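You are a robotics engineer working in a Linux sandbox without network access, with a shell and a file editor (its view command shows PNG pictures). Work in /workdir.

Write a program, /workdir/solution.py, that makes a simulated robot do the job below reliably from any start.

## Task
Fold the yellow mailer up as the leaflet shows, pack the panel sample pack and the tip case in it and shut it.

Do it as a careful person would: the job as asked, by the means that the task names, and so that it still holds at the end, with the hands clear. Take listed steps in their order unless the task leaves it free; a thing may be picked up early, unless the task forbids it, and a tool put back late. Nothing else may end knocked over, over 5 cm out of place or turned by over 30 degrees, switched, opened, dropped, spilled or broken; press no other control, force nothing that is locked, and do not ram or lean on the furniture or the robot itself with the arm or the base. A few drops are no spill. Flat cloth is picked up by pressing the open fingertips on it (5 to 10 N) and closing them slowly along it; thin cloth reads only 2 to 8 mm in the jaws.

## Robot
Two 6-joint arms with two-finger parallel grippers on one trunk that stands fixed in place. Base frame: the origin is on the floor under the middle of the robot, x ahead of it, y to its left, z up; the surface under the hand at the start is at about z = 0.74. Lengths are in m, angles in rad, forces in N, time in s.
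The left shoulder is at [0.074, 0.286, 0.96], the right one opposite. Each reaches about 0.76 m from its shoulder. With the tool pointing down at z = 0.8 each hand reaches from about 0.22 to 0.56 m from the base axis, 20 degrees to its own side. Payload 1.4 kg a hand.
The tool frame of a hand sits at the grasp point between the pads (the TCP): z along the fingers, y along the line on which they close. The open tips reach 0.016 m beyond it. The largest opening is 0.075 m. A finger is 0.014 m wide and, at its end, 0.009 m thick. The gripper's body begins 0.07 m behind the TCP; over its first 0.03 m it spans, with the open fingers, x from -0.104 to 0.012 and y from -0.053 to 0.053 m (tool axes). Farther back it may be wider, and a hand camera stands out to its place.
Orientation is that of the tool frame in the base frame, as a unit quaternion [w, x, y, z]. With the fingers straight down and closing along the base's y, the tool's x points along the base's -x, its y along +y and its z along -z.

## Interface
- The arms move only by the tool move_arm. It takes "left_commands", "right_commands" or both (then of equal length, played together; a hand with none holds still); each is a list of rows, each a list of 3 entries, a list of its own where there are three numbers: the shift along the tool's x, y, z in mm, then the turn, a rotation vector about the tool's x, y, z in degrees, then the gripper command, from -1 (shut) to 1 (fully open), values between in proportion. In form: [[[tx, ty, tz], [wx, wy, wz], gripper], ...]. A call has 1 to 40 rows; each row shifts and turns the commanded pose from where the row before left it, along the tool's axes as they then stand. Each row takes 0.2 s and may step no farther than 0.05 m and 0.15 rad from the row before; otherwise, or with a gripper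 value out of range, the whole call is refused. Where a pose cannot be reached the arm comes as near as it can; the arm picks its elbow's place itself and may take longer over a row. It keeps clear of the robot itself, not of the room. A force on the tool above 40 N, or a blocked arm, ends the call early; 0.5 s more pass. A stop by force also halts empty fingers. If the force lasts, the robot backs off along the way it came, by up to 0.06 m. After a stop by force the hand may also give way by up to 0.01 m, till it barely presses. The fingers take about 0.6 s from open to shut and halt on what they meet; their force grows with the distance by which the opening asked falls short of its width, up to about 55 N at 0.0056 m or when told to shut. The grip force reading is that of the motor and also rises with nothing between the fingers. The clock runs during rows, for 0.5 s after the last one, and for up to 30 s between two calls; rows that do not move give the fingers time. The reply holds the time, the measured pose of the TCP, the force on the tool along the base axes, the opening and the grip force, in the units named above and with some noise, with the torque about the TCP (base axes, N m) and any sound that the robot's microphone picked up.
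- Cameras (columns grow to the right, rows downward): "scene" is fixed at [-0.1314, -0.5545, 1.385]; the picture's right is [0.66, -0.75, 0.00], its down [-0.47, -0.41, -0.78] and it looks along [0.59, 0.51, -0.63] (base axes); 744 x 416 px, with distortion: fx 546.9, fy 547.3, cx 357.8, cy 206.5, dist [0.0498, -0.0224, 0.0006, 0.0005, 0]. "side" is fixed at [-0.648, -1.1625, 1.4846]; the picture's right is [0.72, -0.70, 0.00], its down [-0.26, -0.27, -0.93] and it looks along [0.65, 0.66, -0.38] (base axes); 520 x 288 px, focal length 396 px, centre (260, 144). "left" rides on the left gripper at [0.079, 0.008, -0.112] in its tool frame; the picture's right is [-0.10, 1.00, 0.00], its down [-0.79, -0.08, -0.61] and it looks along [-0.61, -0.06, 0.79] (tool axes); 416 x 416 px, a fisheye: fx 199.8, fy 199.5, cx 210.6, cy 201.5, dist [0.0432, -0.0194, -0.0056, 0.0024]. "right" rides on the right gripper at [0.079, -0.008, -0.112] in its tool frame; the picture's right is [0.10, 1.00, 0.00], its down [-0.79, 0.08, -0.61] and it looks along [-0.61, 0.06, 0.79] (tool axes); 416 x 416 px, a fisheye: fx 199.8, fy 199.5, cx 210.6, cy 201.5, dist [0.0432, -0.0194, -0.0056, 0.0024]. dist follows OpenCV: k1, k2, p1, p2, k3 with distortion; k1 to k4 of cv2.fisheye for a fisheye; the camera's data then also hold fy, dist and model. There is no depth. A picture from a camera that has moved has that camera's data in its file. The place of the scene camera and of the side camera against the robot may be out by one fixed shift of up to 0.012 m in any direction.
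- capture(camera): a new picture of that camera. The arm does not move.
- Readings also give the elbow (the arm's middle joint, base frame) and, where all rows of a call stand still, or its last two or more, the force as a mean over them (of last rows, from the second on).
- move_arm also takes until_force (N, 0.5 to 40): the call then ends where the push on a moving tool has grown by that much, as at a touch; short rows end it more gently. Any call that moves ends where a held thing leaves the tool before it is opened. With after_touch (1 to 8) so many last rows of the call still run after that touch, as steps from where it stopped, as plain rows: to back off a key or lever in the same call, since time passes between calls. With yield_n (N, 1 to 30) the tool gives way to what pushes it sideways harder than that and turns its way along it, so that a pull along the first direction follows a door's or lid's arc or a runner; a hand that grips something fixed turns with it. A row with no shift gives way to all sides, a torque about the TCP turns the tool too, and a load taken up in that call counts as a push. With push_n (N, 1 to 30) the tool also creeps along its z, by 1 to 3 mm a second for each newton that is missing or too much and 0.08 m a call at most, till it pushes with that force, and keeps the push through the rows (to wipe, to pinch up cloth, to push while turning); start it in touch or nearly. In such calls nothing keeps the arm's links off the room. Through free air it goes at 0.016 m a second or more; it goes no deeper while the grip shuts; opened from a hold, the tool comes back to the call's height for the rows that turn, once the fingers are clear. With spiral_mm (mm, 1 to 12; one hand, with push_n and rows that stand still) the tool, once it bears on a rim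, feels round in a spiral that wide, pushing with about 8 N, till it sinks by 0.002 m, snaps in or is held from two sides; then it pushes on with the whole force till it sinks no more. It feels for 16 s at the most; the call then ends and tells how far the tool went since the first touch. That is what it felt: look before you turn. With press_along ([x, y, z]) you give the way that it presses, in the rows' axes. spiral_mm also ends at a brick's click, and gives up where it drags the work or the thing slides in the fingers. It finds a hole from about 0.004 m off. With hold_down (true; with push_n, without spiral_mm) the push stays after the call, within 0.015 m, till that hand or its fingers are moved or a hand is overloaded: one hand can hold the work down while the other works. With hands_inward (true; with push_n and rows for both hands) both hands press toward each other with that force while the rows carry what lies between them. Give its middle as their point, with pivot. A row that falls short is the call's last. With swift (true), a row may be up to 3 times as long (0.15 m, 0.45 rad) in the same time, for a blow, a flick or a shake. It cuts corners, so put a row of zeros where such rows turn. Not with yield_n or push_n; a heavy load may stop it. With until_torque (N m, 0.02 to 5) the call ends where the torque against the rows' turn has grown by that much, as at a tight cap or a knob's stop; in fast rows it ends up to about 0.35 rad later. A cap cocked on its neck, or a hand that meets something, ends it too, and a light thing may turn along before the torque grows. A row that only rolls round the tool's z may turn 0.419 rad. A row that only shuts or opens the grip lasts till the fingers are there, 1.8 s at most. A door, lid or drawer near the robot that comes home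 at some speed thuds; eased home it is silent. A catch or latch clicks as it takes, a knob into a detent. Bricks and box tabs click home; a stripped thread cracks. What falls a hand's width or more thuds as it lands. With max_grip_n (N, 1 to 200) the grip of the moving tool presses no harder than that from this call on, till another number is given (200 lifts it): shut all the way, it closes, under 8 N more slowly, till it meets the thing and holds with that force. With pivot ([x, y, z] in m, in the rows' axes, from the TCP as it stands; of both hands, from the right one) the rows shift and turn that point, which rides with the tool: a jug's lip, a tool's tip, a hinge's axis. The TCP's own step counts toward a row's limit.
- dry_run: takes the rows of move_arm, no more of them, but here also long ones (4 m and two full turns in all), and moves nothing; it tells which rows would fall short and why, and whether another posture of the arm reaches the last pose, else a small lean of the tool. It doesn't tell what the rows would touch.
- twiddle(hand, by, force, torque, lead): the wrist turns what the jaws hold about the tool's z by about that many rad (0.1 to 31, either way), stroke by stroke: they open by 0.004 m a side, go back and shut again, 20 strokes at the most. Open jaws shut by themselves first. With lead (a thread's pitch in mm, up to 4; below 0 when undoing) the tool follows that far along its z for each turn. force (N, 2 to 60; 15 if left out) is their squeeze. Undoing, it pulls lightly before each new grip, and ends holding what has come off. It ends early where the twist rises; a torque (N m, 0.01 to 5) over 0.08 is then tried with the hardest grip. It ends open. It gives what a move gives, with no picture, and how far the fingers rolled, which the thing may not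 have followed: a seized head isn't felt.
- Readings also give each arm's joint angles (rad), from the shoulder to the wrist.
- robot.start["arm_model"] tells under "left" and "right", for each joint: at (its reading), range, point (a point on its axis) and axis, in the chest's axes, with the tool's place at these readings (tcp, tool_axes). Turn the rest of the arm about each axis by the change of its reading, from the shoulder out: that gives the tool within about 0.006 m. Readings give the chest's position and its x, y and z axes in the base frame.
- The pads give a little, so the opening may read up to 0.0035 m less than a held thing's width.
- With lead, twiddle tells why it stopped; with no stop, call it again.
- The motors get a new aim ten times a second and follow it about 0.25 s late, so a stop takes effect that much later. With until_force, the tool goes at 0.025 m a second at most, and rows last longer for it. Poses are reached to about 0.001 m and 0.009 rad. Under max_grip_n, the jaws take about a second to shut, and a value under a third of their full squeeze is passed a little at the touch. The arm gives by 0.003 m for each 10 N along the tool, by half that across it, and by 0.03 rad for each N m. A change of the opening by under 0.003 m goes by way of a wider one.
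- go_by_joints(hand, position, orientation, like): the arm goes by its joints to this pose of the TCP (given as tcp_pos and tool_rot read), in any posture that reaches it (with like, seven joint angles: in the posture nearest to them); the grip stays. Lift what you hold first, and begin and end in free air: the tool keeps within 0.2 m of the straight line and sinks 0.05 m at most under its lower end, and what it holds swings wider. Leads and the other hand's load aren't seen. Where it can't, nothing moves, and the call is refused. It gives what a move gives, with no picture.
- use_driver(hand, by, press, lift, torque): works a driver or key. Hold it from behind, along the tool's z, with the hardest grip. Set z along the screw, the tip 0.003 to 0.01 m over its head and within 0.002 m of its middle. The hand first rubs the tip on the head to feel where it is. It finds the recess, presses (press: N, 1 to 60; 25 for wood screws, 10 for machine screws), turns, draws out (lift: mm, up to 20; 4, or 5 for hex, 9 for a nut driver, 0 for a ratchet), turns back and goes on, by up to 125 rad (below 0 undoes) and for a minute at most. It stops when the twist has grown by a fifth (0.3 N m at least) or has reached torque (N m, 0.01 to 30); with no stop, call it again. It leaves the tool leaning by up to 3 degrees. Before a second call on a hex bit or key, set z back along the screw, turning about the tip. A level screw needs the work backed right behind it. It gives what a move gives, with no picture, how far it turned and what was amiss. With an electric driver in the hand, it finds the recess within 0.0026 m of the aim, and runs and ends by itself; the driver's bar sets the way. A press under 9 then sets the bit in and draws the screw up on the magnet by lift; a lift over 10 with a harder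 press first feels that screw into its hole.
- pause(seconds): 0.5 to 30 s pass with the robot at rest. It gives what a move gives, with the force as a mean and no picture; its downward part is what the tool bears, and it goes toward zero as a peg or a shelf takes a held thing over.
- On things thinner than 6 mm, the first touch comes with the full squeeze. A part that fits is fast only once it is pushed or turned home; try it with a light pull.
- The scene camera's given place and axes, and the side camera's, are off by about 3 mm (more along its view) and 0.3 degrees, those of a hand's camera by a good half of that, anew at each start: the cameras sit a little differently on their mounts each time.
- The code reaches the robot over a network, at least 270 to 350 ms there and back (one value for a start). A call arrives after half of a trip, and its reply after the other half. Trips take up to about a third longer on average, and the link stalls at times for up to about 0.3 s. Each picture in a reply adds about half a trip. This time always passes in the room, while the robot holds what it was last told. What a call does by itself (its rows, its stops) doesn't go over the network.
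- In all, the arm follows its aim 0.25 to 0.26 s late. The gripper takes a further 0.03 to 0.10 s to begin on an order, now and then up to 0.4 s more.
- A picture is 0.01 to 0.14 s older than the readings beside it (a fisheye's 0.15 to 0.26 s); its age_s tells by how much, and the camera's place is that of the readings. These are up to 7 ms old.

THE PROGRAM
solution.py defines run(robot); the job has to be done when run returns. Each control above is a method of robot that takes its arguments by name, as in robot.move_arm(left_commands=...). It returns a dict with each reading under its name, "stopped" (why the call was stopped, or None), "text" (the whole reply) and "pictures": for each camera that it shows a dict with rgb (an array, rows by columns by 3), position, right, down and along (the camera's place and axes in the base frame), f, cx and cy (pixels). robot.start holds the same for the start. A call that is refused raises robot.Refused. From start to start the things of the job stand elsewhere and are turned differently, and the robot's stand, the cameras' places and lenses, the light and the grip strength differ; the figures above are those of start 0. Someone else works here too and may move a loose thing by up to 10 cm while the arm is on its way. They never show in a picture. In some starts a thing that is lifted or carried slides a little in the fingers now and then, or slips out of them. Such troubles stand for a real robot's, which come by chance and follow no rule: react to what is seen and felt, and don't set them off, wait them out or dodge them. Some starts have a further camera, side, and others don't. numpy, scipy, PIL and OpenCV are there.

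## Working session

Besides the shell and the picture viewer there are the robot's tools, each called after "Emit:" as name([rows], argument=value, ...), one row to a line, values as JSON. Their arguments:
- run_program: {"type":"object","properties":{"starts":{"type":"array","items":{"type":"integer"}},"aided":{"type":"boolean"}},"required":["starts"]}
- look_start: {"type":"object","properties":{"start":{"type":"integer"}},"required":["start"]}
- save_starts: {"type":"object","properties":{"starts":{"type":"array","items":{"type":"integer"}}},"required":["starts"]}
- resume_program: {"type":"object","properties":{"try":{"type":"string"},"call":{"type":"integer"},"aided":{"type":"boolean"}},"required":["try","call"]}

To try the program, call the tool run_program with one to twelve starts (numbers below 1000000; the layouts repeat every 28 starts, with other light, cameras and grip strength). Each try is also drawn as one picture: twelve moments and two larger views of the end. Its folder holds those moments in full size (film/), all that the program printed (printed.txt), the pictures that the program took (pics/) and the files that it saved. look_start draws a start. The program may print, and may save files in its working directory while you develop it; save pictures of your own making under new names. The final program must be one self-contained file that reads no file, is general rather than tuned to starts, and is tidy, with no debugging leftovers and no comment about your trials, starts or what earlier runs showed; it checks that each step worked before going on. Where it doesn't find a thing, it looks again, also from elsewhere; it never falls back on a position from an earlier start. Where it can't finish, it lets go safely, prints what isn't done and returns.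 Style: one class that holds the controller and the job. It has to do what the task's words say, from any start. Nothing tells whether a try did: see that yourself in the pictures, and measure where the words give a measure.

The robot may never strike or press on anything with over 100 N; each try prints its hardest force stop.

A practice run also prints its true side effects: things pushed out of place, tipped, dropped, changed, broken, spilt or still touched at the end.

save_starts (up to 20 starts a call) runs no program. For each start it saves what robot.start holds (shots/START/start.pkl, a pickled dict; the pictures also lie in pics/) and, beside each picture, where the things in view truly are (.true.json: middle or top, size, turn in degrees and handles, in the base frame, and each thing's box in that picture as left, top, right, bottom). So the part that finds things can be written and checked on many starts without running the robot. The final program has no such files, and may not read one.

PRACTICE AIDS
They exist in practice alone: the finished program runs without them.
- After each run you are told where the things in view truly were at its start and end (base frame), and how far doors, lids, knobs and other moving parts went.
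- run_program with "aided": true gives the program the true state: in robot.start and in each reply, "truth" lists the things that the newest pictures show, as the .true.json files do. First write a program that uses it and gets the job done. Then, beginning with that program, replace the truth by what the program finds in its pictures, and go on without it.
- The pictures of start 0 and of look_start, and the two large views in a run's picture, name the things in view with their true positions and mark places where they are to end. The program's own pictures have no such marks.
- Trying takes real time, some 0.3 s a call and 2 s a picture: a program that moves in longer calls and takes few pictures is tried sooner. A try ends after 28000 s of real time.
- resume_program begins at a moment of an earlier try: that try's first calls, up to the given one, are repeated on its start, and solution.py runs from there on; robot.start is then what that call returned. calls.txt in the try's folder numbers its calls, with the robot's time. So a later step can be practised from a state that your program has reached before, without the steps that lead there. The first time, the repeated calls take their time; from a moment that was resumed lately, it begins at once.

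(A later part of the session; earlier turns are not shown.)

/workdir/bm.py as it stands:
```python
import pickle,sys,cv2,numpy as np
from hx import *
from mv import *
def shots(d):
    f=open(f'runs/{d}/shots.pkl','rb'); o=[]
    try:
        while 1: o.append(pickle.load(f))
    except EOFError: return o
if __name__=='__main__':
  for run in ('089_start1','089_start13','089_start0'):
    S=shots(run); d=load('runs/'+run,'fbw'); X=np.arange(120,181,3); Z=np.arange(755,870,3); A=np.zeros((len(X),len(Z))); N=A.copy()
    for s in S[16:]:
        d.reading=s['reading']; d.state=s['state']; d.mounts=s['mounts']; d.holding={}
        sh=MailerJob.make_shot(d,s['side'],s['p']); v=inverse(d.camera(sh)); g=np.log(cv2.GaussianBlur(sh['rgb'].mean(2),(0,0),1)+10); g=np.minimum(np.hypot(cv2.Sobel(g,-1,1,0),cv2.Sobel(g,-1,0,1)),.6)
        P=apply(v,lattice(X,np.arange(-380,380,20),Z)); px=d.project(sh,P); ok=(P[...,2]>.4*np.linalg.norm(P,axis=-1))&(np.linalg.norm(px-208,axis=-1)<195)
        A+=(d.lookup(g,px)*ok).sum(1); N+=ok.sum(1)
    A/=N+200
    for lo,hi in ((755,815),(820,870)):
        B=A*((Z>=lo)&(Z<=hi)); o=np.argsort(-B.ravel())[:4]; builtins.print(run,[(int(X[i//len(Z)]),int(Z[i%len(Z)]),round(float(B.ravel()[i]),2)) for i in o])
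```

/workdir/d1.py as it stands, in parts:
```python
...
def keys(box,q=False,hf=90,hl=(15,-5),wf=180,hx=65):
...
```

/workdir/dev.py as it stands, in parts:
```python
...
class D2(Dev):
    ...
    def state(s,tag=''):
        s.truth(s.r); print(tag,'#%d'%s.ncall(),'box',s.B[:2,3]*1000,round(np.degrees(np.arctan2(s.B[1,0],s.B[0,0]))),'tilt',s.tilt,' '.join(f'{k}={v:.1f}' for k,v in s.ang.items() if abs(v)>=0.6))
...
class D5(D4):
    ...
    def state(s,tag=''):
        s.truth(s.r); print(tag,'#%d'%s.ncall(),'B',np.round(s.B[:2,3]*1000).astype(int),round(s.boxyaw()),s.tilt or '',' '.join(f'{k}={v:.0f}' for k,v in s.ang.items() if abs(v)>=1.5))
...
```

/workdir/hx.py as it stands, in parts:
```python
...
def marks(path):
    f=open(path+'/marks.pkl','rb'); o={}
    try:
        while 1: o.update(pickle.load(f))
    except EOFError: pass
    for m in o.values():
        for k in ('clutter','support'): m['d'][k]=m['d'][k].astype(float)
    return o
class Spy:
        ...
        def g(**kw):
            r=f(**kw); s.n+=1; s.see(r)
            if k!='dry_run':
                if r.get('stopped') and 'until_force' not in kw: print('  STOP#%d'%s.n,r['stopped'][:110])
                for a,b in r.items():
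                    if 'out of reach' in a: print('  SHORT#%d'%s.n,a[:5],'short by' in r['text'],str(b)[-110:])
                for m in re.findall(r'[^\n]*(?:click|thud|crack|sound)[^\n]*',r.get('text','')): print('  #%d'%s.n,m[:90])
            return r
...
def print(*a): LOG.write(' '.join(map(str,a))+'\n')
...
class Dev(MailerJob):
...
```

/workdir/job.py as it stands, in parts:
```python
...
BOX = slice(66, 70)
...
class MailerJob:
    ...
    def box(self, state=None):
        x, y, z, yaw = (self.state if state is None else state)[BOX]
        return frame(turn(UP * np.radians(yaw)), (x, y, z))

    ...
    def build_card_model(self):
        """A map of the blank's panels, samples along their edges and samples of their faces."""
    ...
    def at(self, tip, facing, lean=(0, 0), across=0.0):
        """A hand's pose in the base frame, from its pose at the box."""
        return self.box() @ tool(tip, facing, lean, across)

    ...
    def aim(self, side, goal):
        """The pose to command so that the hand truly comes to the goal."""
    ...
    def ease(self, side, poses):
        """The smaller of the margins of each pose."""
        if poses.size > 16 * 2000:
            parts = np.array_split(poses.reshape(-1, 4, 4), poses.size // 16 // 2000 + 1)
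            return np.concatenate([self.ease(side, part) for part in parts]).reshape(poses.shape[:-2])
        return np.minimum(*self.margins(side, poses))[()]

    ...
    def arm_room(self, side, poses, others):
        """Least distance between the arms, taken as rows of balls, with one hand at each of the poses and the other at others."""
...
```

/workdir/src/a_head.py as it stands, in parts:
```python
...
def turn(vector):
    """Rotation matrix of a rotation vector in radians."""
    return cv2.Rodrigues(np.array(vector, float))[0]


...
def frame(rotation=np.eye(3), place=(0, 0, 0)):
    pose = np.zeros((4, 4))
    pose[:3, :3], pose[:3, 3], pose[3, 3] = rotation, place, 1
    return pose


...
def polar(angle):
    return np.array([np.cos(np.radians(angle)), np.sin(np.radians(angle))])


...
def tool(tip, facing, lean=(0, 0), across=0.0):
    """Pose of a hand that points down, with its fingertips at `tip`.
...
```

```bash
cd /workdir && cat src/g_pack* src/z_tail*; cat hx.py
```

```text
    # ------------------------------------------------------------------ the items

    def item_grips(self, name, plain):
        """Poses of a hand that takes an item, in the item's frame, and how awkward they are. Plain ones fit into the box."""
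        reach = self.sizes[name][0] / 2 - 14
        ways = (lattice((0, 180), 0, (-6, 2, 10, 18), 0) if plain else
                lattice((0, 180), reach * np.array([0, -.4, .4, 1]), np.arange(-15, 46, 7.5), (-14, -7, 0, 7, 14))).reshape(-1, 4)
        return (np.array([planar(0, 0, 0, flip) @ tool((offset, 0, 7), 0, (lean, across)) for flip, offset, lean, across in ways]),
                np.abs(ways[:, 1:]) @ (.15, .08, .5))

    def berths(self, side, name, grip, box):
        """The two poses at a box in which a hand can let an item go, and the room that each has."""
        tip, tilt = BERTHS[name]
        poses = np.array([frame(turn((np.radians(tilt), 0, 0)), tip) @ planar(0, 0, -7, flip) @ grip for flip in (0, 180)])
        return poses, np.array([np.minimum(*(self.ease(side, box @ pose @ frame(place=(0, 0, -back))) for back in (0, 105))) for pose in poses])

    def best_grip(self, name, plain, *skip, hands=HAND):
        """The best way to take an item where it lies: room, hand and grip. A plain grip must also reach the box, unless that is skipped."""
        grips, awkward = self.item_grips(name, plain)
        poses, choices = self.items[name] @ grips, []
        for side in hands:
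            room = np.minimum.reduce([self.ease(side, poses), self.ease(side, raised(poses @ frame(place=(0, 0, -50)), 20)) + 6,
                                      2 * self.hand_room(side, poses, self.sizes[name][1] + 20, name, *skip) + 2])
            if plain and "mailer" not in skip:
                room = np.minimum(room, self.berths(side, name, grips, self.box())[1].max(0) + 5)
            best = np.argmax(np.minimum(room, 22) - awkward - 20 * (room < 2))
            choices.append((min(room[best], 22) - awkward[best] - 20 * (room[best] < 2), side, room[best], grips[best]))
        _, side, room, grip = max(choices)
        return room, side, grip

    def spot_merit(self, name, poses, busy):
        """How well an item would lie at each pose: out of the way, on the table and easy to take."""
        outline = apply(poses, lattice((-.5, 0, .5), (-.5, .5), 0).reshape(-1, 3) * self.sizes[name])
        merit = np.minimum.reduce([self.mapped(busy, outline) - 15, self.mapped(self.support, outline) - 5,
                                   self.room(outline) - 8, self.item_room(outline, name) - 22]).min(-1)
        likely = merit > -60
        reach = [self.ease(side, poses[likely] @ grip) for side in HAND for grip in self.item_grips(name, True)[0]]
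        merit[likely] = np.minimum(merit[likely], 2 * np.max(reach, 0) - 16)
        return merit

    def distances(self, points):
        """A map of the distance to the nearest of some points."""
        free = np.ones(MAP_SIZE[::-1], bool)
        cells = np.clip(np.rint((points.reshape(-1, 3)[:, :2] - MAP_CORNER) / MAP_STEP), 0, np.array(MAP_SIZE) - 1).astype(int)
        free[cells[:, 1], cells[:, 0]] = False
        taken = ndimage.binary_closing(~free, iterations=4) | ~free
        return (ndimage.distance_transform_edt(~taken) - ndimage.distance_transform_edt(taken)) * MAP_STEP

    def find_items(self):
        """Look for items whose place is not known: where they were last, all over the table and round the box. Tells whether all are found."""
        def views(spots, height):
            for spot in spots:
                (_, pose), side = max(((self.vantage(side, height, (0, 45, -45), over=spot)[::-1], side) for side in HAND),
                                      key=lambda view: 4 * min(view[0][0], 10) - np.linalg.norm(view[0][1][:2, 3] - spot[:2]))
                yield side, pose

        missing = lambda: set(ITEMS) - set(self.items) - self.packed
        places = chain(views([self.last_seen[name] for name in missing() & set(self.last_seen)], 170), self.viewpoints(),
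                       views(apply(self.box(), [(0, 0, 0), (130, 200, 0), (-130, 200, 0), (250, 0, 0), (-250, 0, 0)]), 200))
        while missing():
            side, pose = next(places, (0, None))
            if not side:
                return False
            self.park(-side)
            self.let_go(side)
            if min(self.ease(side, pose), self.hand_room(side, pose, 75)) > -8:
                self.travel(side, pose, 75)
                self.note_items([self.snap(side)])
        return True

    def sight_item(self, side, name):
        """Correct an item's place from a new picture. Gives how far it was off."""
        before = self.items.pop(name)
        self.last_seen[name] = before[:3, 3]
        found = self.find_item(self.snap(side), name, before)
        if not found:
            raise Mishap(f"the {name} is not where it was")
        _, pose, self.sizes[name] = found
        self.items[name] = pose @ planar(0, 0, 0, 180 * (abs(wrap(heading(pose) - heading(before))) > 90))
        return self.apart(before, self.items[name])

    def pick(self, name, side, grip):
        self.park(-side)
        self.let_go(side)
        self.travel(side, raised(self.items[name] @ grip @ frame(place=(0, 0, -50)), 20), min(self.sizes[name][1] + 26, 75))
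        if self.sight_item(side, name) > 30:
            raise Mishap(f"the {name} has moved")
        goal = self.items[name] @ grip
        self.move(side, raised(goal, 25), goal)
        if self.true_pose(side)[2, 3] > goal[2, 3] + 7.5:
            del self.items[name]
            raise Mishap(f"the hand does not get down to the {name}")
        self.settle(side, goal, 1.5)
        self.stay(side, 7, 0, max_grip_n=30)
        self.holding[side] = name, goal
        self.note("picked", side)
        self.check_hold(side)
        self.move(side, raised(goal, 45))
        self.check_hold(side)

    def check_hold(self, side):
        if not self.holds(side):
            raise Mishap(f"the {self.holding[side][0]} is not in the {HAND[side]} hand")

    def holds(self, side):
        return -7 < self.width(side) - self.sizes[self.holding[side][0]][1] < 5

    def set_down(self, side, goal, back, spread):
        """Lower the item in hand to a pose, open the jaws by `spread` and draw them back."""
        name = self.holding[side][0]
        self.move(side, goal @ frame(place=(0, 0, -20)), step=12)
        self.settle(side, goal @ frame(place=(0, 0, -20)), 1.5)
        self.move(side, goal, step=6)
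        self.note("down", side)
        if self.true_pose(side)[2, 3] > goal[2, 3] + 14:
            raise Mishap(f"the {name} does not go down")
        del self.holding[side]
        self.stay(side, 4, self.sizes[name][1] + spread, max_grip_n=200)
        self.rebase(side)
        self.move(side, self.true_pose(side) @ frame(place=(0, 0, -back)), step=15)

    def stage(self, name, busy):
        """Put an item where it is out of the way and easy to take. Tells whether it was moved."""
        if self.moves[name] > 3:
            return False
        self.moves[name] += 1
        if self.best_grip(name, False)[0] < 3:
            self.rake(name)
            return True
        places = lattice(np.arange(200, 620, 15), np.arange(-480, 320, 15), self.state[BOX][2], np.arange(0, 360, 20)).reshape(-1, 4)
        spots, plans = planar(*places[(self.mapped(busy, places) > 20) & (self.mapped(self.support, places) > 15)].T), []
        merits = self.spot_merit(name, spots, busy)
        spots, merits = spots[merits > 0], merits[merits > 0]
        merits = (np.minimum(merits, 20) + np.minimum(self.mapped(busy, spots[:, :3, 3]), 130) / 6
                  - np.linalg.norm(spots[:, :3, 3] - self.items[name][:3, 3], axis=1) / 50)
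        for side in HAND:
            room, _, grip = self.best_grip(name, False, hands=[side])
            order = np.argsort(-merits)[:3000 * (room >= 3)]
            clear = np.minimum(self.ease(side, spots[order] @ grip), self.ease(side, raised(spots[order] @ grip @ frame(place=(0, 0, -50)), 20)))
            for index in order[clear > 6][:200]:
                if self.hand_room(side, spots[index] @ grip, self.sizes[name][1] + 16, name) > 4:
                    plans.append((merits[index] + min(room, 10), side, grip, spots[index]))
                    break
        if plans:
            self.note("stage %s %.0f %s" % (name, max(plans)[0], max(plans)[3][:2, 3]))
            _, side, grip, spot = max(plans)
            self.pick(name, side, grip)
            self.travel(side, raised(spot @ grip, 50))
            self.check_hold(side)
            self.items[name] = spot
            self.set_down(side, raised(spot @ grip, 1), 60, 16)
            self.sight_item(side, name)
        return bool(plans)

    def rake(self, name):
        """Push an item that cannot be taken to where it can."""
        size, grips = np.array(self.sizes[name]), self.item_grips(name, True)[0]
        rim = np.vstack([lattice(np.linspace(-.8, .8, 5), (-1, 1), 0).reshape(-1, 3), [(-1, 0, 0), (1, 0, 0)]])
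        merit = lambda poses: 4 * np.minimum(np.max([self.ease(side, poses[:, None] @ grips) for side in HAND], (0, 2)), 12)
        side = self.nudge(self.items[name], rim * size / 2, np.trunc(rim), (0, 0, 0), np.hypot(*size[:2]) / 3.5, merit, size[2])
        self.sight_item(side, name)

    def inside(self, pose, name):
        """Whether an item at that pose lies on the box's floor, within its walls."""
        corners = apply(inverse(self.box()) @ pose, lattice((-.5, .5), (-.5, .5), 0).reshape(-1, 3) * self.sizes[name])
        return bool((np.abs(corners[:, :2]) < (86, 59)).all())

    def pack(self, name):
        if not self.find_items() and name not in self.items:
            raise Mishap(f"the {name} is not in sight")
        if self.inside(self.items[name], name):
            return self.packed.add(name)
        room, side, grip = self.best_grip(name, True, "mailer")
        if room >= 3:
            self.bring("pack", side, load=(name, grip))
        for side in HAND:
            self.park(side)
        room, side, grip = self.best_grip(name, True)
        if room < 3 and self.stage(name, self.distances(apply(self.box(), self.footprint(1))) - 70):
            return
        berths, rooms = self.berths(side, name, grip, self.box())
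        berth = berths[rooms.argmax()]
        self.pick(name, side, grip)
        self.rise(side, 100)
        self.approach(side, self.box() @ berth @ frame(place=(0, 0, -92)), 0)
        self.check_hold(side)
        self.items[name] = self.box() @ planar(*BERTHS[name][0][:2], CARD, 0)
        self.set_down(side, self.box() @ berth, 105, 8)
        self.stay(side, 3, 75)
        self.watch(side)
        self.sight_item(side, name)
        self.note("packed %s" % (inverse(self.box()) @ self.items[name])[:2, 3].round())
        if self.inside(self.items[name], name):
            self.packed.add(name)

    # ------------------------------------------------------------------ the job

    def explore(self):
        """Find everything and learn the arms' errors, which counts only if the blank has lain still meanwhile."""
        shots, first = self.survey()
        shots += self.calibrate()
        side = first["side"]
        self.park(-side)
        self.travel(side, self.corrected(side, first["joints"], first["torques"], self.state))
        if self.apart(*(self.box(self.search(shot, 130, 40)[0]) for shot in (first, self.snap(side)))) > 12:
            raise Mishap("the mailer has moved")
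        self.note_items(shots)
        self.map_table(shots)
        self.cov -= self.cov[:, BOX] @ np.linalg.solve(self.cov[BOX, BOX] + .1 * np.eye(4), self.cov[BOX])
        self.explored = True

    def recover(self, look=True):
        """After a mishap, get both hands clear and see how things stand."""
        for side in sorted(HAND, key=lambda side: side in self.holding):
            if side not in self.holding and self.where(side)[2] < 215:
                self.holding[side] = "card" if self.opening[side] < self.width(side) - 1 else "pin", side
            for action in (self.let_go, self.park):
                with contextlib.suppress(Mishap):
                    action(side)
        if self.explored and look:
            with contextlib.suppress(Mishap):
                self.overlook()

    def steps(self):
        """The job: what each step is called, whether it is done, and how to do it."""
        bent = lambda name, angle: lambda: self.angle(name) > angle
        yield "finding the mailer", lambda: self.explored, self.explore
        yield "raising the front wall", bent("front", 33), self.raise_front
        yield "folding the back wall", bent("back", 52), self.crease_back
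        yield "folding the front wall", bent("front", 70), self.crease_front
        for side in (-1, 1):
            for wall in ("back", "front"):
                yield f"folding the {HAND[side]} {wall} ear", bent(f"{wall} ear{END[side]}", 76), partial(self.fold_ear, side, wall)
        for side in (1, -1):
            yield f"rolling the {HAND[side]} wall", partial(self.locked.__contains__, side), partial(self.roll_side, side)
        for name in ITEMS:
            yield f"packing the {name}", partial(self.packed.__contains__, name), partial(self.pack, name)
        yield "folding the right wing", bent("wing+", 88), partial(self.fold_wing, 1)
        yield "folding the tuck flap", bent("tuck", 48), self.fold_tuck
        yield "folding the left wing", bent("wing-", 88), partial(self.fold_wing, -1)
        yield "shutting the lid", lambda: self.lid_slope() < 12, self.shut_lid

    def achieve(self, what, done, action, tries=14):
        """Work at a step till it is seen to be done. Places of the box where it has failed are less liked."""
        self.setbacks = []
        for _ in range(tries):
            if done():
                return True
            try:
                action()
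            except Mishap as mishap:
                print(f"While {what}: {mishap}.")
                self.recover()
            self.setbacks.append(self.state[BOX].copy())
        return done()

    def run(self):
        steps = list(self.steps())
        while steps and self.achieve(*steps[0]):
            steps.pop(0)
        self.recover(look=False)
        print("Not done: " + ", ".join(step[0] for step in steps) if steps else "The mailer is folded, packed and shut.")


def run(robot):
    MailerJob(robot).run()
"dev harness"
import resource,sys,pickle,glob,copy,types,os,ctypes,time
T0=time.time(); _c=ctypes.CDLL("libc.so.6"); _c.mallopt(-1,48<<20); _c.mallopt(-3,16<<20)
sys.path.insert(0,'/workdir')
from job import *
cv2.setNumThreads(1)
np.set_printoptions(suppress=True,precision=1,linewidth=200)
NAME={'front wall':'front','back wall':'back','lid':'lid','tuck flap':'tuck'}
for s_,e_ in (('left','-'),('right','+')):
    for a_,b_ in {'front ear':'front ear','back ear':'back ear','outer wall':'outer','wall top':'top','inner wall':'inner','lid wing':'wing'}.items(): NAME[s_+' '+a_]=b_+e_
SH=lambda n:n.replace('front ear','fe').replace('back ear','be').replace('front','F').replace('back','B').replace('outer','o').replace('inner','i').replace('top','t').replace('wing','w')
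def marks(path):
    f=open(path+'/marks.pkl','rb'); o={}
    try:
        while 1: o.update(pickle.load(f))
    except EOFError: pass
    for m in o.values():
        for k in ('clutter','support'): m['d'][k]=m['d'][k].astype(float)
    return o
class Spy:
    def __init__(s,robot,n0=0):
        s.robot=robot; s.start=robot.start; s.Refused=robot.Refused; s.n=n0; s.ang={}; s.things={}; s.fresh=set(); s.see(robot.start)
    def see(s,r):
        if 'truth' not in r: return
        s.fresh=set()
        for t in r['truth']:
            s.things[t['name']]=t
            if 'now' in t and t['name'][14:] in NAME: s.ang[NAME[t['name'][14:]]]=t['now']; s.fresh.add(NAME[t['name'][14:]])
    def __getattr__(s,k):
        f=getattr(s.robot,k)
        def g(**kw):
            r=f(**kw); s.n+=1; s.see(r)
            if k!='dry_run':
                if r.get('stopped') and 'until_force' not in kw: print('  STOP#%d'%s.n,r['stopped'][:110])
                for a,b in r.items():
                    if 'out of reach' in a: print('  SHORT#%d'%s.n,a[:5],'short by' in r['text'],str(b)[-110:])
                for m in re.findall(r'[^\n]*(?:click|thud|crack|sound)[^\n]*',r.get('text','')): print('  #%d'%s.n,m[:90])
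            return r
        return g
LOG=open('log.txt','w',buffering=1) if os.path.basename(os.path.dirname(os.getcwd()))=='runs' else sys.stdout
def print(*a): LOG.write(' '.join(map(str,a))+'\n')
import job,builtins,traceback,time
job.print=lambda *a:(print('!!',*a),builtins.print(str(a[0])[:90]))
class Dev(MailerJob):
    oracle=0; quiet=0; hush=(); cap=2300; tried=Counter()
    def __init__(s,robot,run=None,mark=None):
        s.shots=[]; s.marks={}; s.gauge=np.zeros(4)
        if run is None: super().__init__(Spy(robot)); return
        s.marks=marks(f'/workdir/runs/{run}'); m=copy.deepcopy(s.marks[mark]); s.marks={k:v for k,v in s.marks.items() if v['n']<=m['n']}
        s.__dict__.update(m['d']); s.robot=Spy(robot,m['n']); s.robot.ang={**m['ang'],**s.robot.ang}; s.robot.things={**m['things'],**s.robot.things}
        if 't' in robot.start: s.reading=robot.start
        s.build_card_model()
    def core(s): return {k:v for k,v in s.__dict__.items() if k not in ('robot','shots','marks','panel_map','oracle','quiet')}
    def mark(s,name):
        d=s.core(); d['reading']={k:v for k,v in s.reading.items() if k!='pictures'}
        d['clutter']=d['clutter'].astype('f2'); d['support']=d['support'].astype('f2'); d['mounts']={k:v[-8:] for k,v in d['mounts'].items()}
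        with open('marks.pkl','ab') as f: pickle.dump({name:dict(d=d,n=s.robot.n,ang=s.robot.ang,things=s.robot.things)},f)
        print(f'== {name} call {s.robot.n} t {s.reading["t"]:.0f} cpu {time.process_time():.0f} wall {time.time()-T0:.0f}'+(f' rss {resource.getrusage(0).ru_maxrss>>10}' if name=='end' else ''))
    def save(s): pass
    def make_shot(s,side,p):
        with open('shots.pkl','ab') as f: pickle.dump(dict(side=side,p=p,reading={k:v for k,v in s.reading.items() if k not in('pictures','truth')},state=s.state.copy(),cov=s.cov.copy(),ang=dict(s.robot.ang),fresh=set(s.robot.fresh),things=dict(s.robot.things),n=s.robot.n,arms=s.arms,mounts={k:v[-8:] for k,v in s.mounts.items()},holding=dict(s.holding),items=dict(s.items),sizes=dict(s.sizes),gauge=s.gauge,by=[f.name for f in traceback.extract_stack()[-7:-2]]),f)
        return super().make_shot(side,p)
    def truebox(s):
        t=s.robot.things['yellow mailer']; return np.array([t['centre'][0]*1000,t['centre'][1]*1000,740,t['yaw']])
    def tell(s,tag='',side=None,across=0):
        o=f'{tag} #{s.robot.n}'
        if side:
            z=(inverse(s.box())@s.true_pose(side))[:3,2]; f=lambda v:','.join('%.0f'%(x+0.) for x in np.round(v)+0.)
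            o+=f" {f(s.where(side,across))} ln{f(np.degrees(np.arctan2(-z[:2],-z[2])))} F{f(s.box()[:3,:3].T@np.array(s.reading[HAND[side]+'_ft_force']))}"
        if 'yellow mailer' in s.robot.things:
            b=s.truebox(); d=b-s.state[BOX]-s.gauge; d[3]=wrap(d[3]); d[:2]=s.box()[:2,:2].T@d[:2]; tl=s.robot.things['yellow mailer']['tilt']
            if np.abs(d[[0,1,3]]).max()>2.5 or tl>1: o+=' dB%.0f,%.0f,%.0f'%tuple(d[[0,1,3]])+(f' tilt{tl}' if tl>1 else '')
            o+=' '+' '.join(f'{SH(k).replace(" ","")}={v:.0f}' for k,v in s.robot.ang.items() if abs(v-getattr(s,'told',{}).get(k,0))>=2)
            s.told={k:v if abs(v-getattr(s,'told',{}).get(k,0))>=2 else getattr(s,'told',{}).get(k,0) for k,v in s.robot.ang.items()}
        print(o)
    def note(s,tag='',side=None,across=0):
        if side: tag+=' w%.1f g%.0f'%(s.width(side),s.reading[HAND[side]+'_grasp_force'])
        if side and not s.quiet and tag.split()[0] not in s.hush: s.robot.capture(camera='scene')
        s.tell(tag,side,across)
    def match(s,shot,touched=()):
        w=super().match(shot,touched)
        if 'truth' in s.robot.start or s.robot.things:
            fresh=s.robot.fresh; e=' '.join(f'{SH(k).replace(" ","")}{s.angle(k):.0f}/{v:.0f}' for k,v in s.robot.ang.items() if k in fresh and abs(v-s.angle(k))>6)
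            b=s.truebox()-s.state[BOX]-s.gauge; b[3]=wrap(b[3]); big=np.abs(b[[0,1,3]]).max()>6
            if e or big or w>.05: print(f'   see#{s.robot.n} {traceback.extract_stack()[-4].name} wrong{w:.2f} {s.why if w>.05 or big else ""} {e}',b[[0,1,3]].round() if big else '')
        elif w>.05: print(f'   see#{s.robot.n} wrong{w:.2f} {s.why}')
        return w
    def look(s,side,touched=()):
        if not s.oracle: return super().look(side,touched)
        s.snap(side); s.truth(); return 0
    def truth(s):
        "set the estimate from the truth"
        s.robot.capture(camera='scene'); b=s.truebox()-s.gauge; b[3]=s.state[BOX][3]+wrap(b[3]-s.state[BOX][3])
        for i,sp in ((0,.7),(1,.7),(3,.5)): s.loosen(BOX.start+i,sp,b[i])
        for n,a in s.robot.ang.items(): s.expect(n,a,1)
    def explore(s):
        super().explore()
        if 'yellow mailer' in s.robot.things:
            s.robot.capture(camera='scene'); s.gauge=s.truebox()-s.state[BOX]; s.gauge[3]=wrap(s.gauge[3]); print('gauge',s.gauge,'box',s.state[BOX],{k:v[:2,3] for k,v in s.items.items()})
    def achieve(s,what,done,action,tries=None):
        key=''.join(w[0] for w in what.split() if w!='the')+{'left':'','right':''}.get('','')
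        if s.past:
            if key==s.past: s.past=None
            else: return True
        s.mark(key); c=[0]
        def act():
            c[0]+=1
            if time.time()-T0>s.cap: raise TimeoutError
            if c[0]>1: s.mark(key+str(c[0]))
            action(); s.tell(' end')
        ok=super().achieve(what,done,act,s.tries.get(key,s.tries['']))
        s.summary+=f' {key}:{c[0]}'
        return ok and key!=s.until
    def go(s,start=None,until=None,tries=3,**more):
        s.past=start and start.rstrip('0123456789'); s.until=until; s.tries={'':tries,'rfw':12,**more}; s.summary=''
        try: s.run()
        except TimeoutError: builtins.print('cap')
        except Exception: builtins.print(traceback.format_exc()[-600:]); print(traceback.format_exc())
        finally: s.mark('end'); s.save(); builtins.print(s.summary)
```

```bash
cd /workdir && cat src/b_kin* src/c_card*; cat mock.py t2.py; cat dg.py
```

```text
    # ------------------------------------------------------------------ kinematics

    def read_arm(self, model):
        chest = frame(np.array(self.reading["chest axes"]).T, np.array(self.reading["chest position"]) * 1000)
        axes = np.array(model["axis"])[JOINTS] @ chest[:3, :3].T
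        hand = frame(Rotation.from_matrix(np.array(model["tool_axes"]).T).as_matrix(), np.array(model["tcp"]) * 1000)
        return {"zero": np.array(model["at"])[JOINTS], "range": np.array(model["range"])[JOINTS],
                "points": apply(chest, np.array(model["point"])[JOINTS] * 1000),
                "axes": axes / np.linalg.norm(axes, axis=1)[:, None], "hand": chest @ hand}

    def linkage(self, side, poses):
        """For any number of poses: the angles between the arm's links, and the places of its elbow and wrist."""
        arm = self.arms[side]
        foot, shoulder, elbow, knuckle, cross, flange = arm["points"]
        wrist = flange + arm["axes"][5] * ((cross - flange) @ arm["axes"][5])
        upper, fore, last = (np.linalg.norm(v) for v in (elbow - shoulder, knuckle - elbow, wrist - knuckle))
        wrist = poses[..., :3, :3] @ apply(inverse(arm["hand"]), wrist) + poses[..., :3, 3]
        bearing = np.arctan2(wrist[..., 1] - foot[1], wrist[..., 0] - foot[0])
        out = np.stack([np.cos(bearing), np.sin(bearing), 0 * bearing], -1)
        left, pointing = np.cross(UP, out), poses[..., :3, 2]
        pitch = np.arctan2((pointing * out).sum(-1), -pointing[..., 2]) - np.pi / 2
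        shoulder = foot + out * np.linalg.norm((shoulder - foot)[:2]) + UP * (shoulder - foot)[2]
        far = ((wrist - shoulder) * out).sum(-1) - last * np.cos(pitch)
        high = (wrist - shoulder)[..., 2] - last * np.sin(pitch)
        span = np.hypot(far, high)
        bend = np.arccos(np.clip((span ** 2 - upper ** 2 - fore ** 2) / (2 * upper * fore), -1, 1))
        rise = np.arctan2(high, far) + np.arctan2(fore * np.sin(bend), upper + fore * np.cos(bend))
        back = np.cross(left, pointing)
        roll = np.arctan2(-(poses[..., :3, 1] * back).sum(-1), (poses[..., :3, 0] * back).sum(-1))
        angles = [bearing, rise, bend - np.maximum(span - upper - fore, 0) / 60, pitch - rise + bend, np.arcsin((pointing * left).sum(-1)), roll]
        elbow = shoulder + upper * (out * np.cos(rise)[..., None] + UP * np.sin(rise)[..., None])
        return np.stack(angles, -1), elbow, wrist

    def postures(self, side, poses, angles=None):
        """Joint angles for any number of poses, whether or not they are within the joints' ranges."""
        arm = self.arms[side]
        if "signs" not in arm:
            arm["angles"] = self.linkage(side, arm["hand"])[0]
            nudged = np.array([self.forward(side, arm["zero"] + .02 * step) for step in np.eye(6)])
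            arm["signs"] = np.sign(np.diag(self.linkage(side, nudged)[0] - arm["angles"]))
        return arm["zero"] + arm["signs"] * ((self.linkage(side, poses)[0] if angles is None else angles) - arm["angles"])

    def joints(self, side):
        return np.array(self.reading[HAND[side] + "_joint angles"])[JOINTS]

    def skeleton(self, side, joints):
        """Pose of the TCP, and the points and axes of the joints."""
        arm, pose, points, axes = self.arms[side], np.eye(4), [], []
        for point, axis, angle in zip(arm["points"], arm["axes"], joints - arm["zero"]):
            points.append(pose[:3, :3] @ point + pose[:3, 3])
            axes.append(pose[:3, :3] @ axis)
            rotation = turn(axis * angle)
            pose = pose @ frame(rotation, point - rotation @ point)
        return pose @ arm["hand"], np.array(points), np.array(axes)

    def forward(self, side, joints):
        return self.skeleton(side, joints)[0]

    def solve(self, side, goal, joints, margin=0.03):
        """Joint angles nearest to a pose, and by how much (about mm) they miss it."""
        low, high = self.arms[side]["range"].T
        miss = np.inf
        for _ in range(40):
            pose, points, axes = self.skeleton(side, joints)
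            error = np.r_[goal[:3, 3] - pose[:3, 3], 200 * turn_vector(goal[:3, :3] @ pose[:3, :3].T)]
            before, miss = miss, np.linalg.norm(error)
            if miss < 0.02 or abs(before - miss) < 0.01:
                break
            jacobian = np.vstack([np.cross(axes, pose[:3, 3] - points).T, 200 * axes.T])
            step = np.linalg.solve(jacobian.T @ jacobian + 30 * np.eye(6), jacobian.T @ error)
            joints = np.clip(joints + step * min(1, 0.4 / np.abs(step).max()), low + margin, high - margin)
        return joints, miss

    def weight_torques(self, side, joints):
        pose, points, axes = self.skeleton(side, joints)
        middles = [(points[1] + points[2]) / 2, (points[2] + points[3]) / 2, (points[3] + points[4]) / 2,
                   points[5], apply(pose, (-44, 0, -90))]
        torques = np.zeros(6)
        for link, (mass, middle) in enumerate(zip((1.5, 1.0, .45, .4, .6), middles), 2):
            lever = (middle - points[:link]) / 1000
            torques[:link] -= 9.8 * mass * (axes[:link, 0] * lever[:, 1] - axes[:link, 1] * lever[:, 0])
        return torques

    def arm_errors(self, side, joints, torques, state):
        """By how much the joints truly stand beyond their readings, and how the arm's foot is displaced."""
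        errors, foot = state[ARM[side]], self.arms[side]["points"][0]
        tilt = turn(errors[21:24])
        return (errors[:6] + errors[6:12] * torques + errors[12:18] * (joints - (.6 * side, .9, 1.4, 1, 1.57, 0)),
                frame(tilt, foot + errors[18:21] - tilt @ foot))

    def corrected(self, side, joints, torques, state):
        beyond, foot = self.arm_errors(side, joints, torques, state)
        return foot @ self.forward(side, joints + beyond)

    def true_pose(self, side):
        joints = self.joints(side)
        return self.corrected(side, joints, self.weight_torques(side, joints), self.state)

    def box(self, state=None):
        x, y, z, yaw = (self.state if state is None else state)[BOX]
        return frame(turn(UP * np.radians(yaw)), (x, y, z))

    def where(self, side, across=0.0):
        """Place of the fingertips in the box frame."""
        return apply(inverse(self.box()) @ self.true_pose(side), (0, across, TIP))

    # ------------------------------------------------------------------ model of the card

    def build_card_model(self):
        """A map of the blank's panels, samples along their edges and samples of their faces."""
        self.panel_map = np.full((800, 900), -1, np.int16)
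        for i, (_, _, _, outline) in enumerate(PANELS.values()):
            cv2.fillPoly(self.panel_map, [np.int32(np.round((np.array(outline) + (225, 120)) * 2))], i)
        outlines = [(i, panel[3]) for i, panel in enumerate(PANELS.values())]
        owners, points, normals = [], [], []
        for i, outline in outlines:
            corners = np.array(outline, float)
            spin = np.sign(cv2.contourArea(corners.astype("f4"), True))
            for a, b in zip(corners, np.roll(corners, -1, 0)):
                length = np.linalg.norm(b - a)
                count = int(length / 6 + .3)
                for k in range(count):
                    owners.append(i)
                    points.append([*(a + (b - a) * (k + .5) / count), CARD / 2])
                    normals.append([spin * (b - a)[1] / length, -spin * (b - a)[0] / length, 0])
        cut = list(self.panel_at(np.array(points) + np.array(normals)) < 0)
        for x, outward in ((79.3, 1), (83.7, -1), (-79.3, -1), (-83.7, 1)):
            for y in (-35, -29, -23, 23, 29, 35):
                owners.append(0)
                points.append([x, y, CARD / 2])
                normals.append([outward, 0, 0])
                cut.append(True)
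        self.edge_owner, self.edge_point = np.array(owners), np.array(points)
        self.edge_normal, self.edge_cut = np.array(normals, float), np.array(cut)
        self.edge_slot = (self.edge_owner == 0) & self.edge_cut & (np.abs(self.edge_point[:, 1]) < 40)
        grid = np.array([(x, y, CARD / 2) for x in np.arange(-204, 205, 17) for y in np.arange(-106, 270, 17)])
        self.face_point = grid[self.panel_at(grid) >= 0]
        self.face_owner = self.panel_at(self.face_point)

    def panel_at(self, flat):
        """Which panel lies at each point of the flat blank; -1 where none does."""
        return self.lookup(self.panel_map, (flat[..., :2] + (225, 120)) * 2)

    def panel_frames(self, state):
        """For each panel, the map from the flat blank to the box frame."""
        frames = np.tile(np.eye(4), (len(PANELS), 1, 1))
        frames[:, :3, :3] = Rotation.from_rotvec(np.radians(state[FOLD:, None]) * CREASE_AXES).as_matrix()
        frames[:, :3, 3] = CREASE_POINTS - (frames[:, :3, :3] @ CREASE_POINTS[..., None])[..., 0]
        for index, (parent, *_) in enumerate(PANELS.values()):
            if parent:
                frames[index] = frames[INDEX[parent]] @ frames[index]
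        return frames

    @staticmethod
    def folded(frames, owners, flat):
        return np.einsum("nij,nj->ni", frames[owners, :3, :3], flat) + frames[owners, :3, 3]

    def first_hit(self, frames, eye, points, skip):
        """Share of the way from the eye to each point at which the sight line meets card."""
        back = np.linalg.inv(frames)
        eyes = apply(back, eye)[:, None]
        rays = apply(back, points) - eyes
        share = (CARD / 2 - eyes[..., 2]) / (rays[..., 2] + 1e-9)
        panels = np.arange(len(frames))[:, None]
        meets = (self.panel_at(eyes + share[..., None] * rays) == panels) & (share > 0) & (panels != skip)
        return np.where(meets, share, np.inf).min(0)

    def angle(self, name):
        return self.state[FOLD + INDEX[name]]

    def loosen(self, index, spread, value=None):
        """Forget how well one entry of the state is known, and perhaps set it."""
        if value is not None:
            self.state[index] = value
            self.cov[index], self.cov[:, index] = 0, 0
        self.cov[index, index] += spread ** 2

    def expect(self, name, angle, spread):
        self.loosen(FOLD + INDEX[name], spread, angle)

    def box_may_have_moved(self, shift, yaw):
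        for offset, spread in ((0, shift), (1, shift), (3, yaw)):
            self.loosen(BOX.start + offset, spread)
"dry run of the whole job with perfect moves: mock.py RUNDIR MARK [start] [until]"
from hx import *
from dg import why
class Mock:
    def __init__(s,d): s.d=d; s.n=0; s.things={}; s.ang={}; s.pose={k:d.forward(k,d.joints(k)) for k in HAND}
    def move_arm(s,left_commands=None,right_commands=None,**kw):
        d=s.d; side=-1 if left_commands else 1; r=dict(d.reading); r['stopped']=None; r['text']='click'; r={k:v for k,v in r.items() if 'reach' not in k}; s.n+=1; worst=0
        q=d.joints(side); s.pose[side]=d.command[side]
        rows=left_commands or right_commands
        for t,w,g in rows:
            assert np.linalg.norm(t)<=50 and np.radians(np.linalg.norm(w))<=.15,(t,w)
        P=[d.command[side]]
        for t,w,g in rows[:0:-1]: P.append(P[-1]@inverse(frame(turn(np.radians(w)),t)))
        e=d.ease(side,np.array([d.corrected(side,q,d.weight_torques(side,q),d.state) for q in d.postures(side,np.array(P[::2]))])); by=[f.name for f in traceback.extract_stack()[-7:-2] if f.name not in('move','play','act','achieve','take','stay','push')]
        if e.min()<(-6 if 'travel' not in by else -25) and (by,round(e.min()/4))!=getattr(s,'said',0): s.said=by,round(e.min()/4); q=d.postures(side,P[::2][e.argmin()]); print(' [%d %s %s@%s]'%(side,'/'.join(by[-2:]),why(d,side,d.corrected(side,q,d.weight_torques(side,q),d.state)),apply(inverse(d.box())@P[::2][e.argmin()],(0,0,TIP)).round().astype(int).tolist()))
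        q,miss=d.posture(side,d.command[side],0)
        if miss>2: r['text']+='row %d: x short by %.3f m and 0 rad'%(len(rows),miss/1000); print('  short',side,round(miss),traceback.extract_stack()[-4].name,why(d,side,d.command[side]))
        full=np.array(r[HAND[side]+'_joint angles'],float); full[JOINTS]=q; r[HAND[side]+'_joint angles']=full
        st=[f for f in traceback.extract_stack()]; names=[f.name for f in st]
        h=d.holding.get(side,(None,))[0]; w=2.7
        if h=='wall' or 'grip_astride' in names and d.locked: w=9
        if 'lever_front' in names: w=55
        if 'pick' in names: w=ITEMS[s.item][1]
        if h in ITEMS: w=ITEMS[h][1]
        r[HAND[side]+'_gripper_width']=max(d.opening[side],w)/1000; return r
    def pause(s,seconds): return s.d.reading
class M(Dev):
    def look(s,side,t=()): return 0
    def overlook(s,first=1): [s.let_go(k) for k in HAND]; r=[round(s.vantage(k,215,(0,45,-45))[1]) for k in HAND]; max(r)<0 and print('overlook',r)
    def sight_item(s,side,name): return 0
    def pick(s,name,*a): s.robot.item=name; super().pick(name,*a)
    def nudge(s,pose,points,normals,middle,gyration,worth,height=0):
        side=super().nudge(pose,points,normals,middle,gyration,worth,height)
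        tip=apply(inverse(pose)@s.true_pose(side),(0,0,TIP)); i=np.linalg.norm((points-46*normals-tip)[:,:2],axis=1).argmin()
        push,arm=-48*normals[i],points[i]-middle; spin=np.cross(arm,push)[2]/(gyration**2+arm@arm); end=pose@planar(*(points[i]+push),np.degrees(spin))@planar(*-points[i],0)
        print('    nudge',side,'item' if height else 'box',points[i][:2].round(),round(worth(pose[None])[0]),round(worth(end[None])[0]))
        if height: s.items[[k for k,v in s.items.items() if v is pose][0]]=end
        else: s.set_box(end)
        return side
    def note(s,tag='',side=None,*a):
        if not side and (os.environ.get('V') or tag.startswith('room') and float(tag[:tag.index('[')].split()[-1])<4): print('   ',tag)
    hist=[]
    def mark(s,n):
        LOG.write(n+' ' if n[-1].isdigit() or os.environ.get('V') else '.')
        if n in ('rfw','fbw','ffw','flfe','frfe','rlw','ptc','psp','ftf','flw','sl','end'): s.hist.append((s.state.copy(),dict(s.items)))
    def tell(s,*a): pass
    def save(s): pass
    def carry(s,side,way): LOG.write('c%s '%END[side]); super().carry(side,way)
if __name__=='__main__':
    m=pickle.load(open(f'runs/{sys.argv[1]}/marks.pkl','rb'))[sys.argv[2]]; d=M.__new__(M); d.__dict__.update(dict(locked=set(),moves=dict.fromkeys(ITEMS,0),clicks=0,holding={},packed=set(),explored=True,sizes=dict(ITEMS))); d.__dict__.update(m['d']); d.build_card_model(); d.robot=Mock(d)
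    d.go(*sys.argv[3:])
    from mv import draw,tile
    T=[]
    for st,it in d.hist: d.state,d.items=st,it; T.append(draw(d))
    tile(T[:12],4)
from mock import *
from lay import lay
from mv import draw,tile
for k in map(int,sys.argv[2:]):
    d=lay(k,M); d.robot=Mock(d); d.hist=[]
    print('\nLAYOUT',k); d.go(None,sys.argv[1],tries=6)
    pickle.dump(d.hist,open(f'/tmp/hist{k}.pkl','wb'))
"best place of steps: dg.py step[,side] layouts.."
from mv import *
from lay import SRC,lay
def why(d,side,P):
    angles,elbow,wrist=d.linkage(side,P); q=d.postures(side,P); lo,hi=d.arms[side]['range'].T; e=d.ease(side,P)
    lim=2*np.degrees(np.minimum(q-lo,hi-q)-.05); parts=d.hand_parts(side,50); pts=apply(P,np.vstack(parts[1:2]+parts[3:])); x,y,z=pts.T
    c={'j%d'%i:lim[i] for i in range(6)}; c['span']=np.degrees(angles[2]-.3); c['plate']=np.maximum(x-175,z-857).min(); c['mast']=np.linalg.norm(np.linspace(elbow[:2],wrist[:2],7),axis=-1).min()-130
    c['room']=d.room(pts).min()-12; c['wrist']=d.room(wrist)-70; c['elbow']=d.room(elbow)-70; c['table']=3*(z.min()-d.state[BOX][2]-8)
    k=min(c,key=lambda k:abs(c[k]-e)); return '%s%.0f'%(k+':',e)
ANG={'book':{'front':40},'front':{'front':80,'back':68},'ears':{'front':85,'back':68}}
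def setang(d,step):
    a=ANG.get(step)
    if a is None:
        a={'front':88,'back':88,**{w+' ear'+e:90 for w in('front','back') for e in '+-'}}
        if step!='roll': a.update({w+e:90 for w in('outer','top','inner') for e in '+-'})
    for k,v in a.items(): d.state[FOLD+INDEX[k]]=v
if __name__=='__main__':
  T=[]
  for k in map(int,sys.argv[2:]):
    d=lay(k); d.items={}
    for a in sys.argv[1].split(':'):
        step,side=(a.split(',')+['1'])[:2]; side=int(side); step=step.replace('_',' '); setang(d,step)
        pl=lattice(np.arange(210,520,10),np.arange(-440,260,15),d.state[BOX][2],np.arange(-170,0,8)).reshape(-1,4); r=np.concatenate([d.fitness(step,side,p)[0] for p in np.array_split(pl,4)]); b=pl[r.argmax()]; d.state[BOX]=b
        w=[why(d,h,d.box()@P) for h,P in d.step_poses(step,side)]
        print(k,a,'room %.0f n%d'%(r.max(),(r>6).sum()),b[[0,1,3]].round().astype(int),'card%.0f'%(d.room(apply(d.box(),d.step_points(step,side))).min()-6),*['%d%s'%(i,x) for i,x in enumerate(w) if float(x.split(':')[1])<r.max()+8])
        T.append(draw(d))
  tile(T[:8],4)
```

```bash
cd /workdir && cat lay.py lg.sh; cat > q.py <<'E'
from hx import *
for k in (21,26,4,23,9,12,17,22,24):
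    M=marks(f'runs/090_start{k}')
    # state at the book place: take from shots just before the swing
    import bm
    S=bm.shots(f'090_start{k}')
    c=[s for s in S if 'pin' in s['by'] and 'crease_back' in s['by']]
    if not c: print(k,'none'); continue
    s=c[0]; d=Dev.__new__(Dev); d.__dict__.update(M['fbw']['d']); d.build_card_model(); d.state=s['state']
    side=[h for h,g in s['holding'].items() if g[0]=='front'][0]
    o=f'{k} side{side} box{d.state[BOX][[0,1,3]].round()}'
    def rd(side,P):
        return d.aim(side,P)
    for gx,gl,px,pl in ((50,0,60,38),(50,10,60,38),(54,12,64,38),(50,0,66,44)):
        pin=rd(-side,d.at((-side*px,100,3),90+90*side,(-side*pl,14)))
        hold=tool((gx*side,-54,20),90-90*side,(gl*side,0)); P=[]
        for a in np.arange(0,125,12):
            out,up=106*polar(a); P.append(rd(side,d.box()@frame(turn((-np.radians(min(a,106)*12/106),0,0)),(0,54-out,up))@frame(place=(0,54,0))@hold))
        r=d.arm_room(side,np.array(P),pin); o+=f' | {r[:5].min():.0f} {r[5:].min():.0f} e{d.ease(side,np.array(P)).min():.0f},{d.ease(-side,pin):.0f}'
    print(o)
E
python3 q.py
```

```text
from mv import *
SRC={0:('082','ct'),2:('082','ct'),3:('082','ct'),19:('082','ct'),23:('082','ct'),**{k:('083','ct') for k in (1,5,9,12,13,24)},**{k:('084','end') for k in (4,8,10,11,14,15,16,17,18,20,21,22)}}
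SRC.update({k:('085','rfw') for k in (0,1,2,4,9,19,21,23,24)})
SRC.update({k:('089','rfw') for k in (0,1,2,3,4,5,8,9,13,19,21,23)})
try: SRC.update(eval(open('/workdir/src.txt').read()))
except FileNotFoundError: pass
def fix(d,k):
    if SRC[k][0]<'090':
        cells=d.cells(); own=ndimage.binary_dilation(d.panel_at(apply(inverse(d.box()),cells))>=0,iterations=4)
        m=~d.unbitten((d.clutter<0)&~((cells[...,0]<235)&(np.abs(cells[...,1])<460)),own); d.clutter=(ndimage.distance_transform_edt(m)-ndimage.distance_transform_edt(~m))*MAP_STEP
        d.walls=[(n,o+26*(n[1]>.5)) for n,o in d.walls]
    d.tried=Counter(); d.setbacks=[]; d.last_seen={}; return d
def lay(k,cls=Dev):
    f=open(f'/workdir/runs/{SRC[k][0][:3]}_start{SRC[k][2] if len(SRC[k])>2 else k}/marks.pkl','rb'); m={}
    while SRC[k][1] not in m: m=pickle.load(f)
    m=m[SRC[k][1]]; d=cls.__new__(cls); d.__dict__.update(dict(locked=set(),moves=dict.fromkeys(ITEMS,0),clicks=0,holding={},packed=set(),explored=True,sizes=dict(ITEMS))); d.__dict__.update(m['d'])
    d.clutter=d.clutter.astype(float); d.support=d.support.astype(float); d.build_card_model(); return fix(d,k)
if __name__=='__main__':
    T=[]
    for k in sorted(SRC):
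        d=lay(k); im=draw(d)[60:,100:-20]; im=np.ascontiguousarray(im); cv2.putText(im,str(k),(5,20),0,.7,(255,255,255),2); T.append(cv2.resize(im,None,fx=.72,fy=.72,interpolation=cv2.INTER_AREA))
    tile(T,5)
#!/bin/bash
# lg.sh RUNDIR [from [to]] : a run's log
d=/workdir/runs/$1; [ -d $d ] || d=$(ls -d $d* | tail -1); f=$d/log.txt
sed -n "/== ${2:-[a-z]}/,/== ${3:-zzz} /p" $f | grep -v "^!! Not" | grep -v "${X:-zzzz}" | sed 's/ dB-\?0,-\?0,-\?0//; s/ (the readings.*//; s/stopped in row/row/; s/the force on the tool passed its limit at/force/; s/; the commanded pose.*//; s/ (1 is at the shoulder)//; s/ wrong0.00//; s/ cpu [0-9]* wall/ w/; s/^!! While [^:]*:/!!/' | grep -v "^ end #[0-9]* *$" | cut -c1-${W:-125}
21 none
26 none
4 none
23 none
9 none
12 none
17 none
22 none
24 none
```

```bash
cd /workdir && python3 - <<'E'
import bm
S=bm.shots('090_start21')
for s in S[18:40]: print(s['n'],s['by'],s['holding'].keys())
E
```

```text
94 ['achieve', 'act', 'explore', 'explore', 'calibrate'] dict_keys([])
96 ['achieve', 'achieve', 'act', 'explore', 'explore'] dict_keys([])
100 ['lever_front', 'approach', 'watch', 'look', 'look'] dict_keys([])
115 ['raise_front', 'lever_front', 'watch', 'look', 'look'] dict_keys([])
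117 ['lever_front', 'approach', 'watch', 'look', 'look'] dict_keys([])
130 ['raise_front', 'lever_front', 'watch', 'look', 'look'] dict_keys([])
132 ['lever_front', 'approach', 'watch', 'look', 'look'] dict_keys([])
147 ['raise_front', 'lever_front', 'watch', 'look', 'look'] dict_keys([])
149 ['lever_front', 'approach', 'watch', 'look', 'look'] dict_keys([])
161 ['raise_front', 'lever_front', 'watch', 'look', 'look'] dict_keys([])
163 ['lever_front', 'approach', 'watch', 'look', 'look'] dict_keys([])
178 ['raise_front', 'lever_front', 'watch', 'look', 'look'] dict_keys([])
180 ['lever_front', 'approach', 'watch', 'look', 'look'] dict_keys([])
193 ['raise_front', 'lever_front', 'watch', 'look', 'look'] dict_keys([])
195 ['bring', '<genexpr>', 'stage', 'pick', 'sight_item'] dict_keys([])
208 ['crease_back', 'bring', '<genexpr>', 'stage', 'sight_item'] dict_keys([])
210 ['grip_front', 'approach', 'watch', 'look', 'look'] dict_keys([])
219 ['take', 'grip_front', 'watch', 'look', 'look'] dict_keys([1])
227 ['carry', 'placed', 'watch', 'look', 'look'] dict_keys([1])
230 ['pick', 'let_go', 'watch', 'look', 'look'] dict_keys([])
232 ['bring', '<genexpr>', 'stage', 'pick', 'sight_item'] dict_keys([])
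234 ['recover', 'let_go', 'watch', 'look', 'look'] dict_keys([])
```

```bash
cd /workdir && sed -i "s/c=\[s for s in S if 'pin' in s\['by'\] and 'crease_back' in s\['by'\]\]/c=[s for s in S if 'pin' in s['by'] and any(g[0]=='front' for g in s['holding'].values())]/" q.py && python3 q.py; grep -h "SHORT" runs/090_start{21,26,4}/log.txt | cut -c1-170 | head -20
```

```text
21 side1 box[ 342. -173.  -55.] | 34 18 e13,33 | 45 34 e3,33 | 51 40 e-2,33 | 40 24 e13,28
26 side1 box[ 342. -167.  -48.] | 44 23 e14,65 | 56 40 e1,65 | 63 47 e-3,64 | 50 30 e14,17
4 side-1 box[326.  -6. -71.] | 45 29 e6,16 | 60 49 e26,16 | 66 56 e23,16 | 54 38 e6,15
23 side1 box[ 320. -116. -101.] | 41 24 e23,7 | 55 43 e25,7 | 62 51 e24,8 | 50 33 e23,17
9 side1 box[340. -91. -97.] | 50 28 e15,15 | 64 47 e30,15 | 71 55 e33,16 | 57 37 e15,20
12 side1 box[ 333. -110.  268.] | 47 24 e15,27 | 61 44 e25,27 | 68 52 e28,28 | 56 34 e15,20
17 side1 box[ 349. -222.  -80.] | 19 6 e11,18 | 33 24 e8,18 | 40 31 e7,20 | 27 13 e11,33
22 side1 box[ 338. -191.  -54.] | 39 29 e1,74 | 54 50 e-11,74 | 62 59 e-14,75 | 49 40 e1,29
24 side1 box[ 347. -174.  -91.] | 47 23 e18,-22 | 61 43 e23,-22 | 67 51 e24,-20 | 55 33 e18,9
  SHORT#20 right True row 32 (row 32: the arm would meet the robot's body; short by 0.013 m and 0.0 rad)
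  SHORT#21 right True row 1 (row 1: the arm would meet the robot's body; short by 0.015 m and 0.0 rad)
  SHORT#23 right True row 1 (row 1: the arm would meet the robot's body; short by 0.021 m and 0.105 rad)
  SHORT#28 right True row 26 (row 26: the arm would meet the robot's body; short by 0.015 m and 0.0 rad)
  SHORT#29 right True row 1 (row 1: the arm would meet the robot's body; short by 0.04 m and 0.017 rad)
  SHORT#30 right True row 1 (row 1: the arm would meet the robot's body; short by 0.041 m and 0.017 rad)
  SHORT#32 right True row 1 (row 1: the arm would meet the robot's body; short by 0.017 m and 0.122 rad)
  SHORT#33 right True row 1 (row 1: the arm would meet the robot's body; short by 0.011 m and 0.087 rad)
  SHORT#34 right True row 1 (row 1: the arm would meet the robot's body; short by 0.011 m and 0.087 rad)
  SHORT#35 right True row 1 (row 1: the arm would meet the robot's body; short by 0.012 m and 0.087 rad)
  SHORT#36 right True row 1 (row 1: the arm would meet the robot's body; short by 0.01 m and 0.087 rad)
  SHORT#37 right True row 1 (row 1: the arm would meet the robot's body; short by 0.011 m and 0.087 rad)
  SHORT#38 right True row 1 (row 1: the arm would meet the robot's body; short by 0.012 m and 0.087 rad)
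  SHORT#39 right True row 1 (row 1: the arm would meet the robot's body; short by 0.013 m and 0.087 rad)
  SHORT#40 right True row 1 (row 1: the arm would meet the robot's body; short by 0.011 m and 0.087 rad)
  SHORT#41 right True row 1 (row 1: the arm would meet the robot's body; short by 0.012 m and 0.087 rad)
  SHORT#42 right True row 1 (row 1: the arm would meet the robot's body; short by 0.011 m and 0.087 rad)
  SHORT#43 right True row 1 (row 1: the arm would meet the robot's body; short by 0.012 m and 0.087 rad)
  SHORT#44 right True row 1 (row 1: the arm would meet the robot's body; short by 0.011 m and 0.087 rad)
  SHORT#45 right True row 1 (row 1: the arm would meet the robot's body; short by 0.011 m and 0.087 rad)
```

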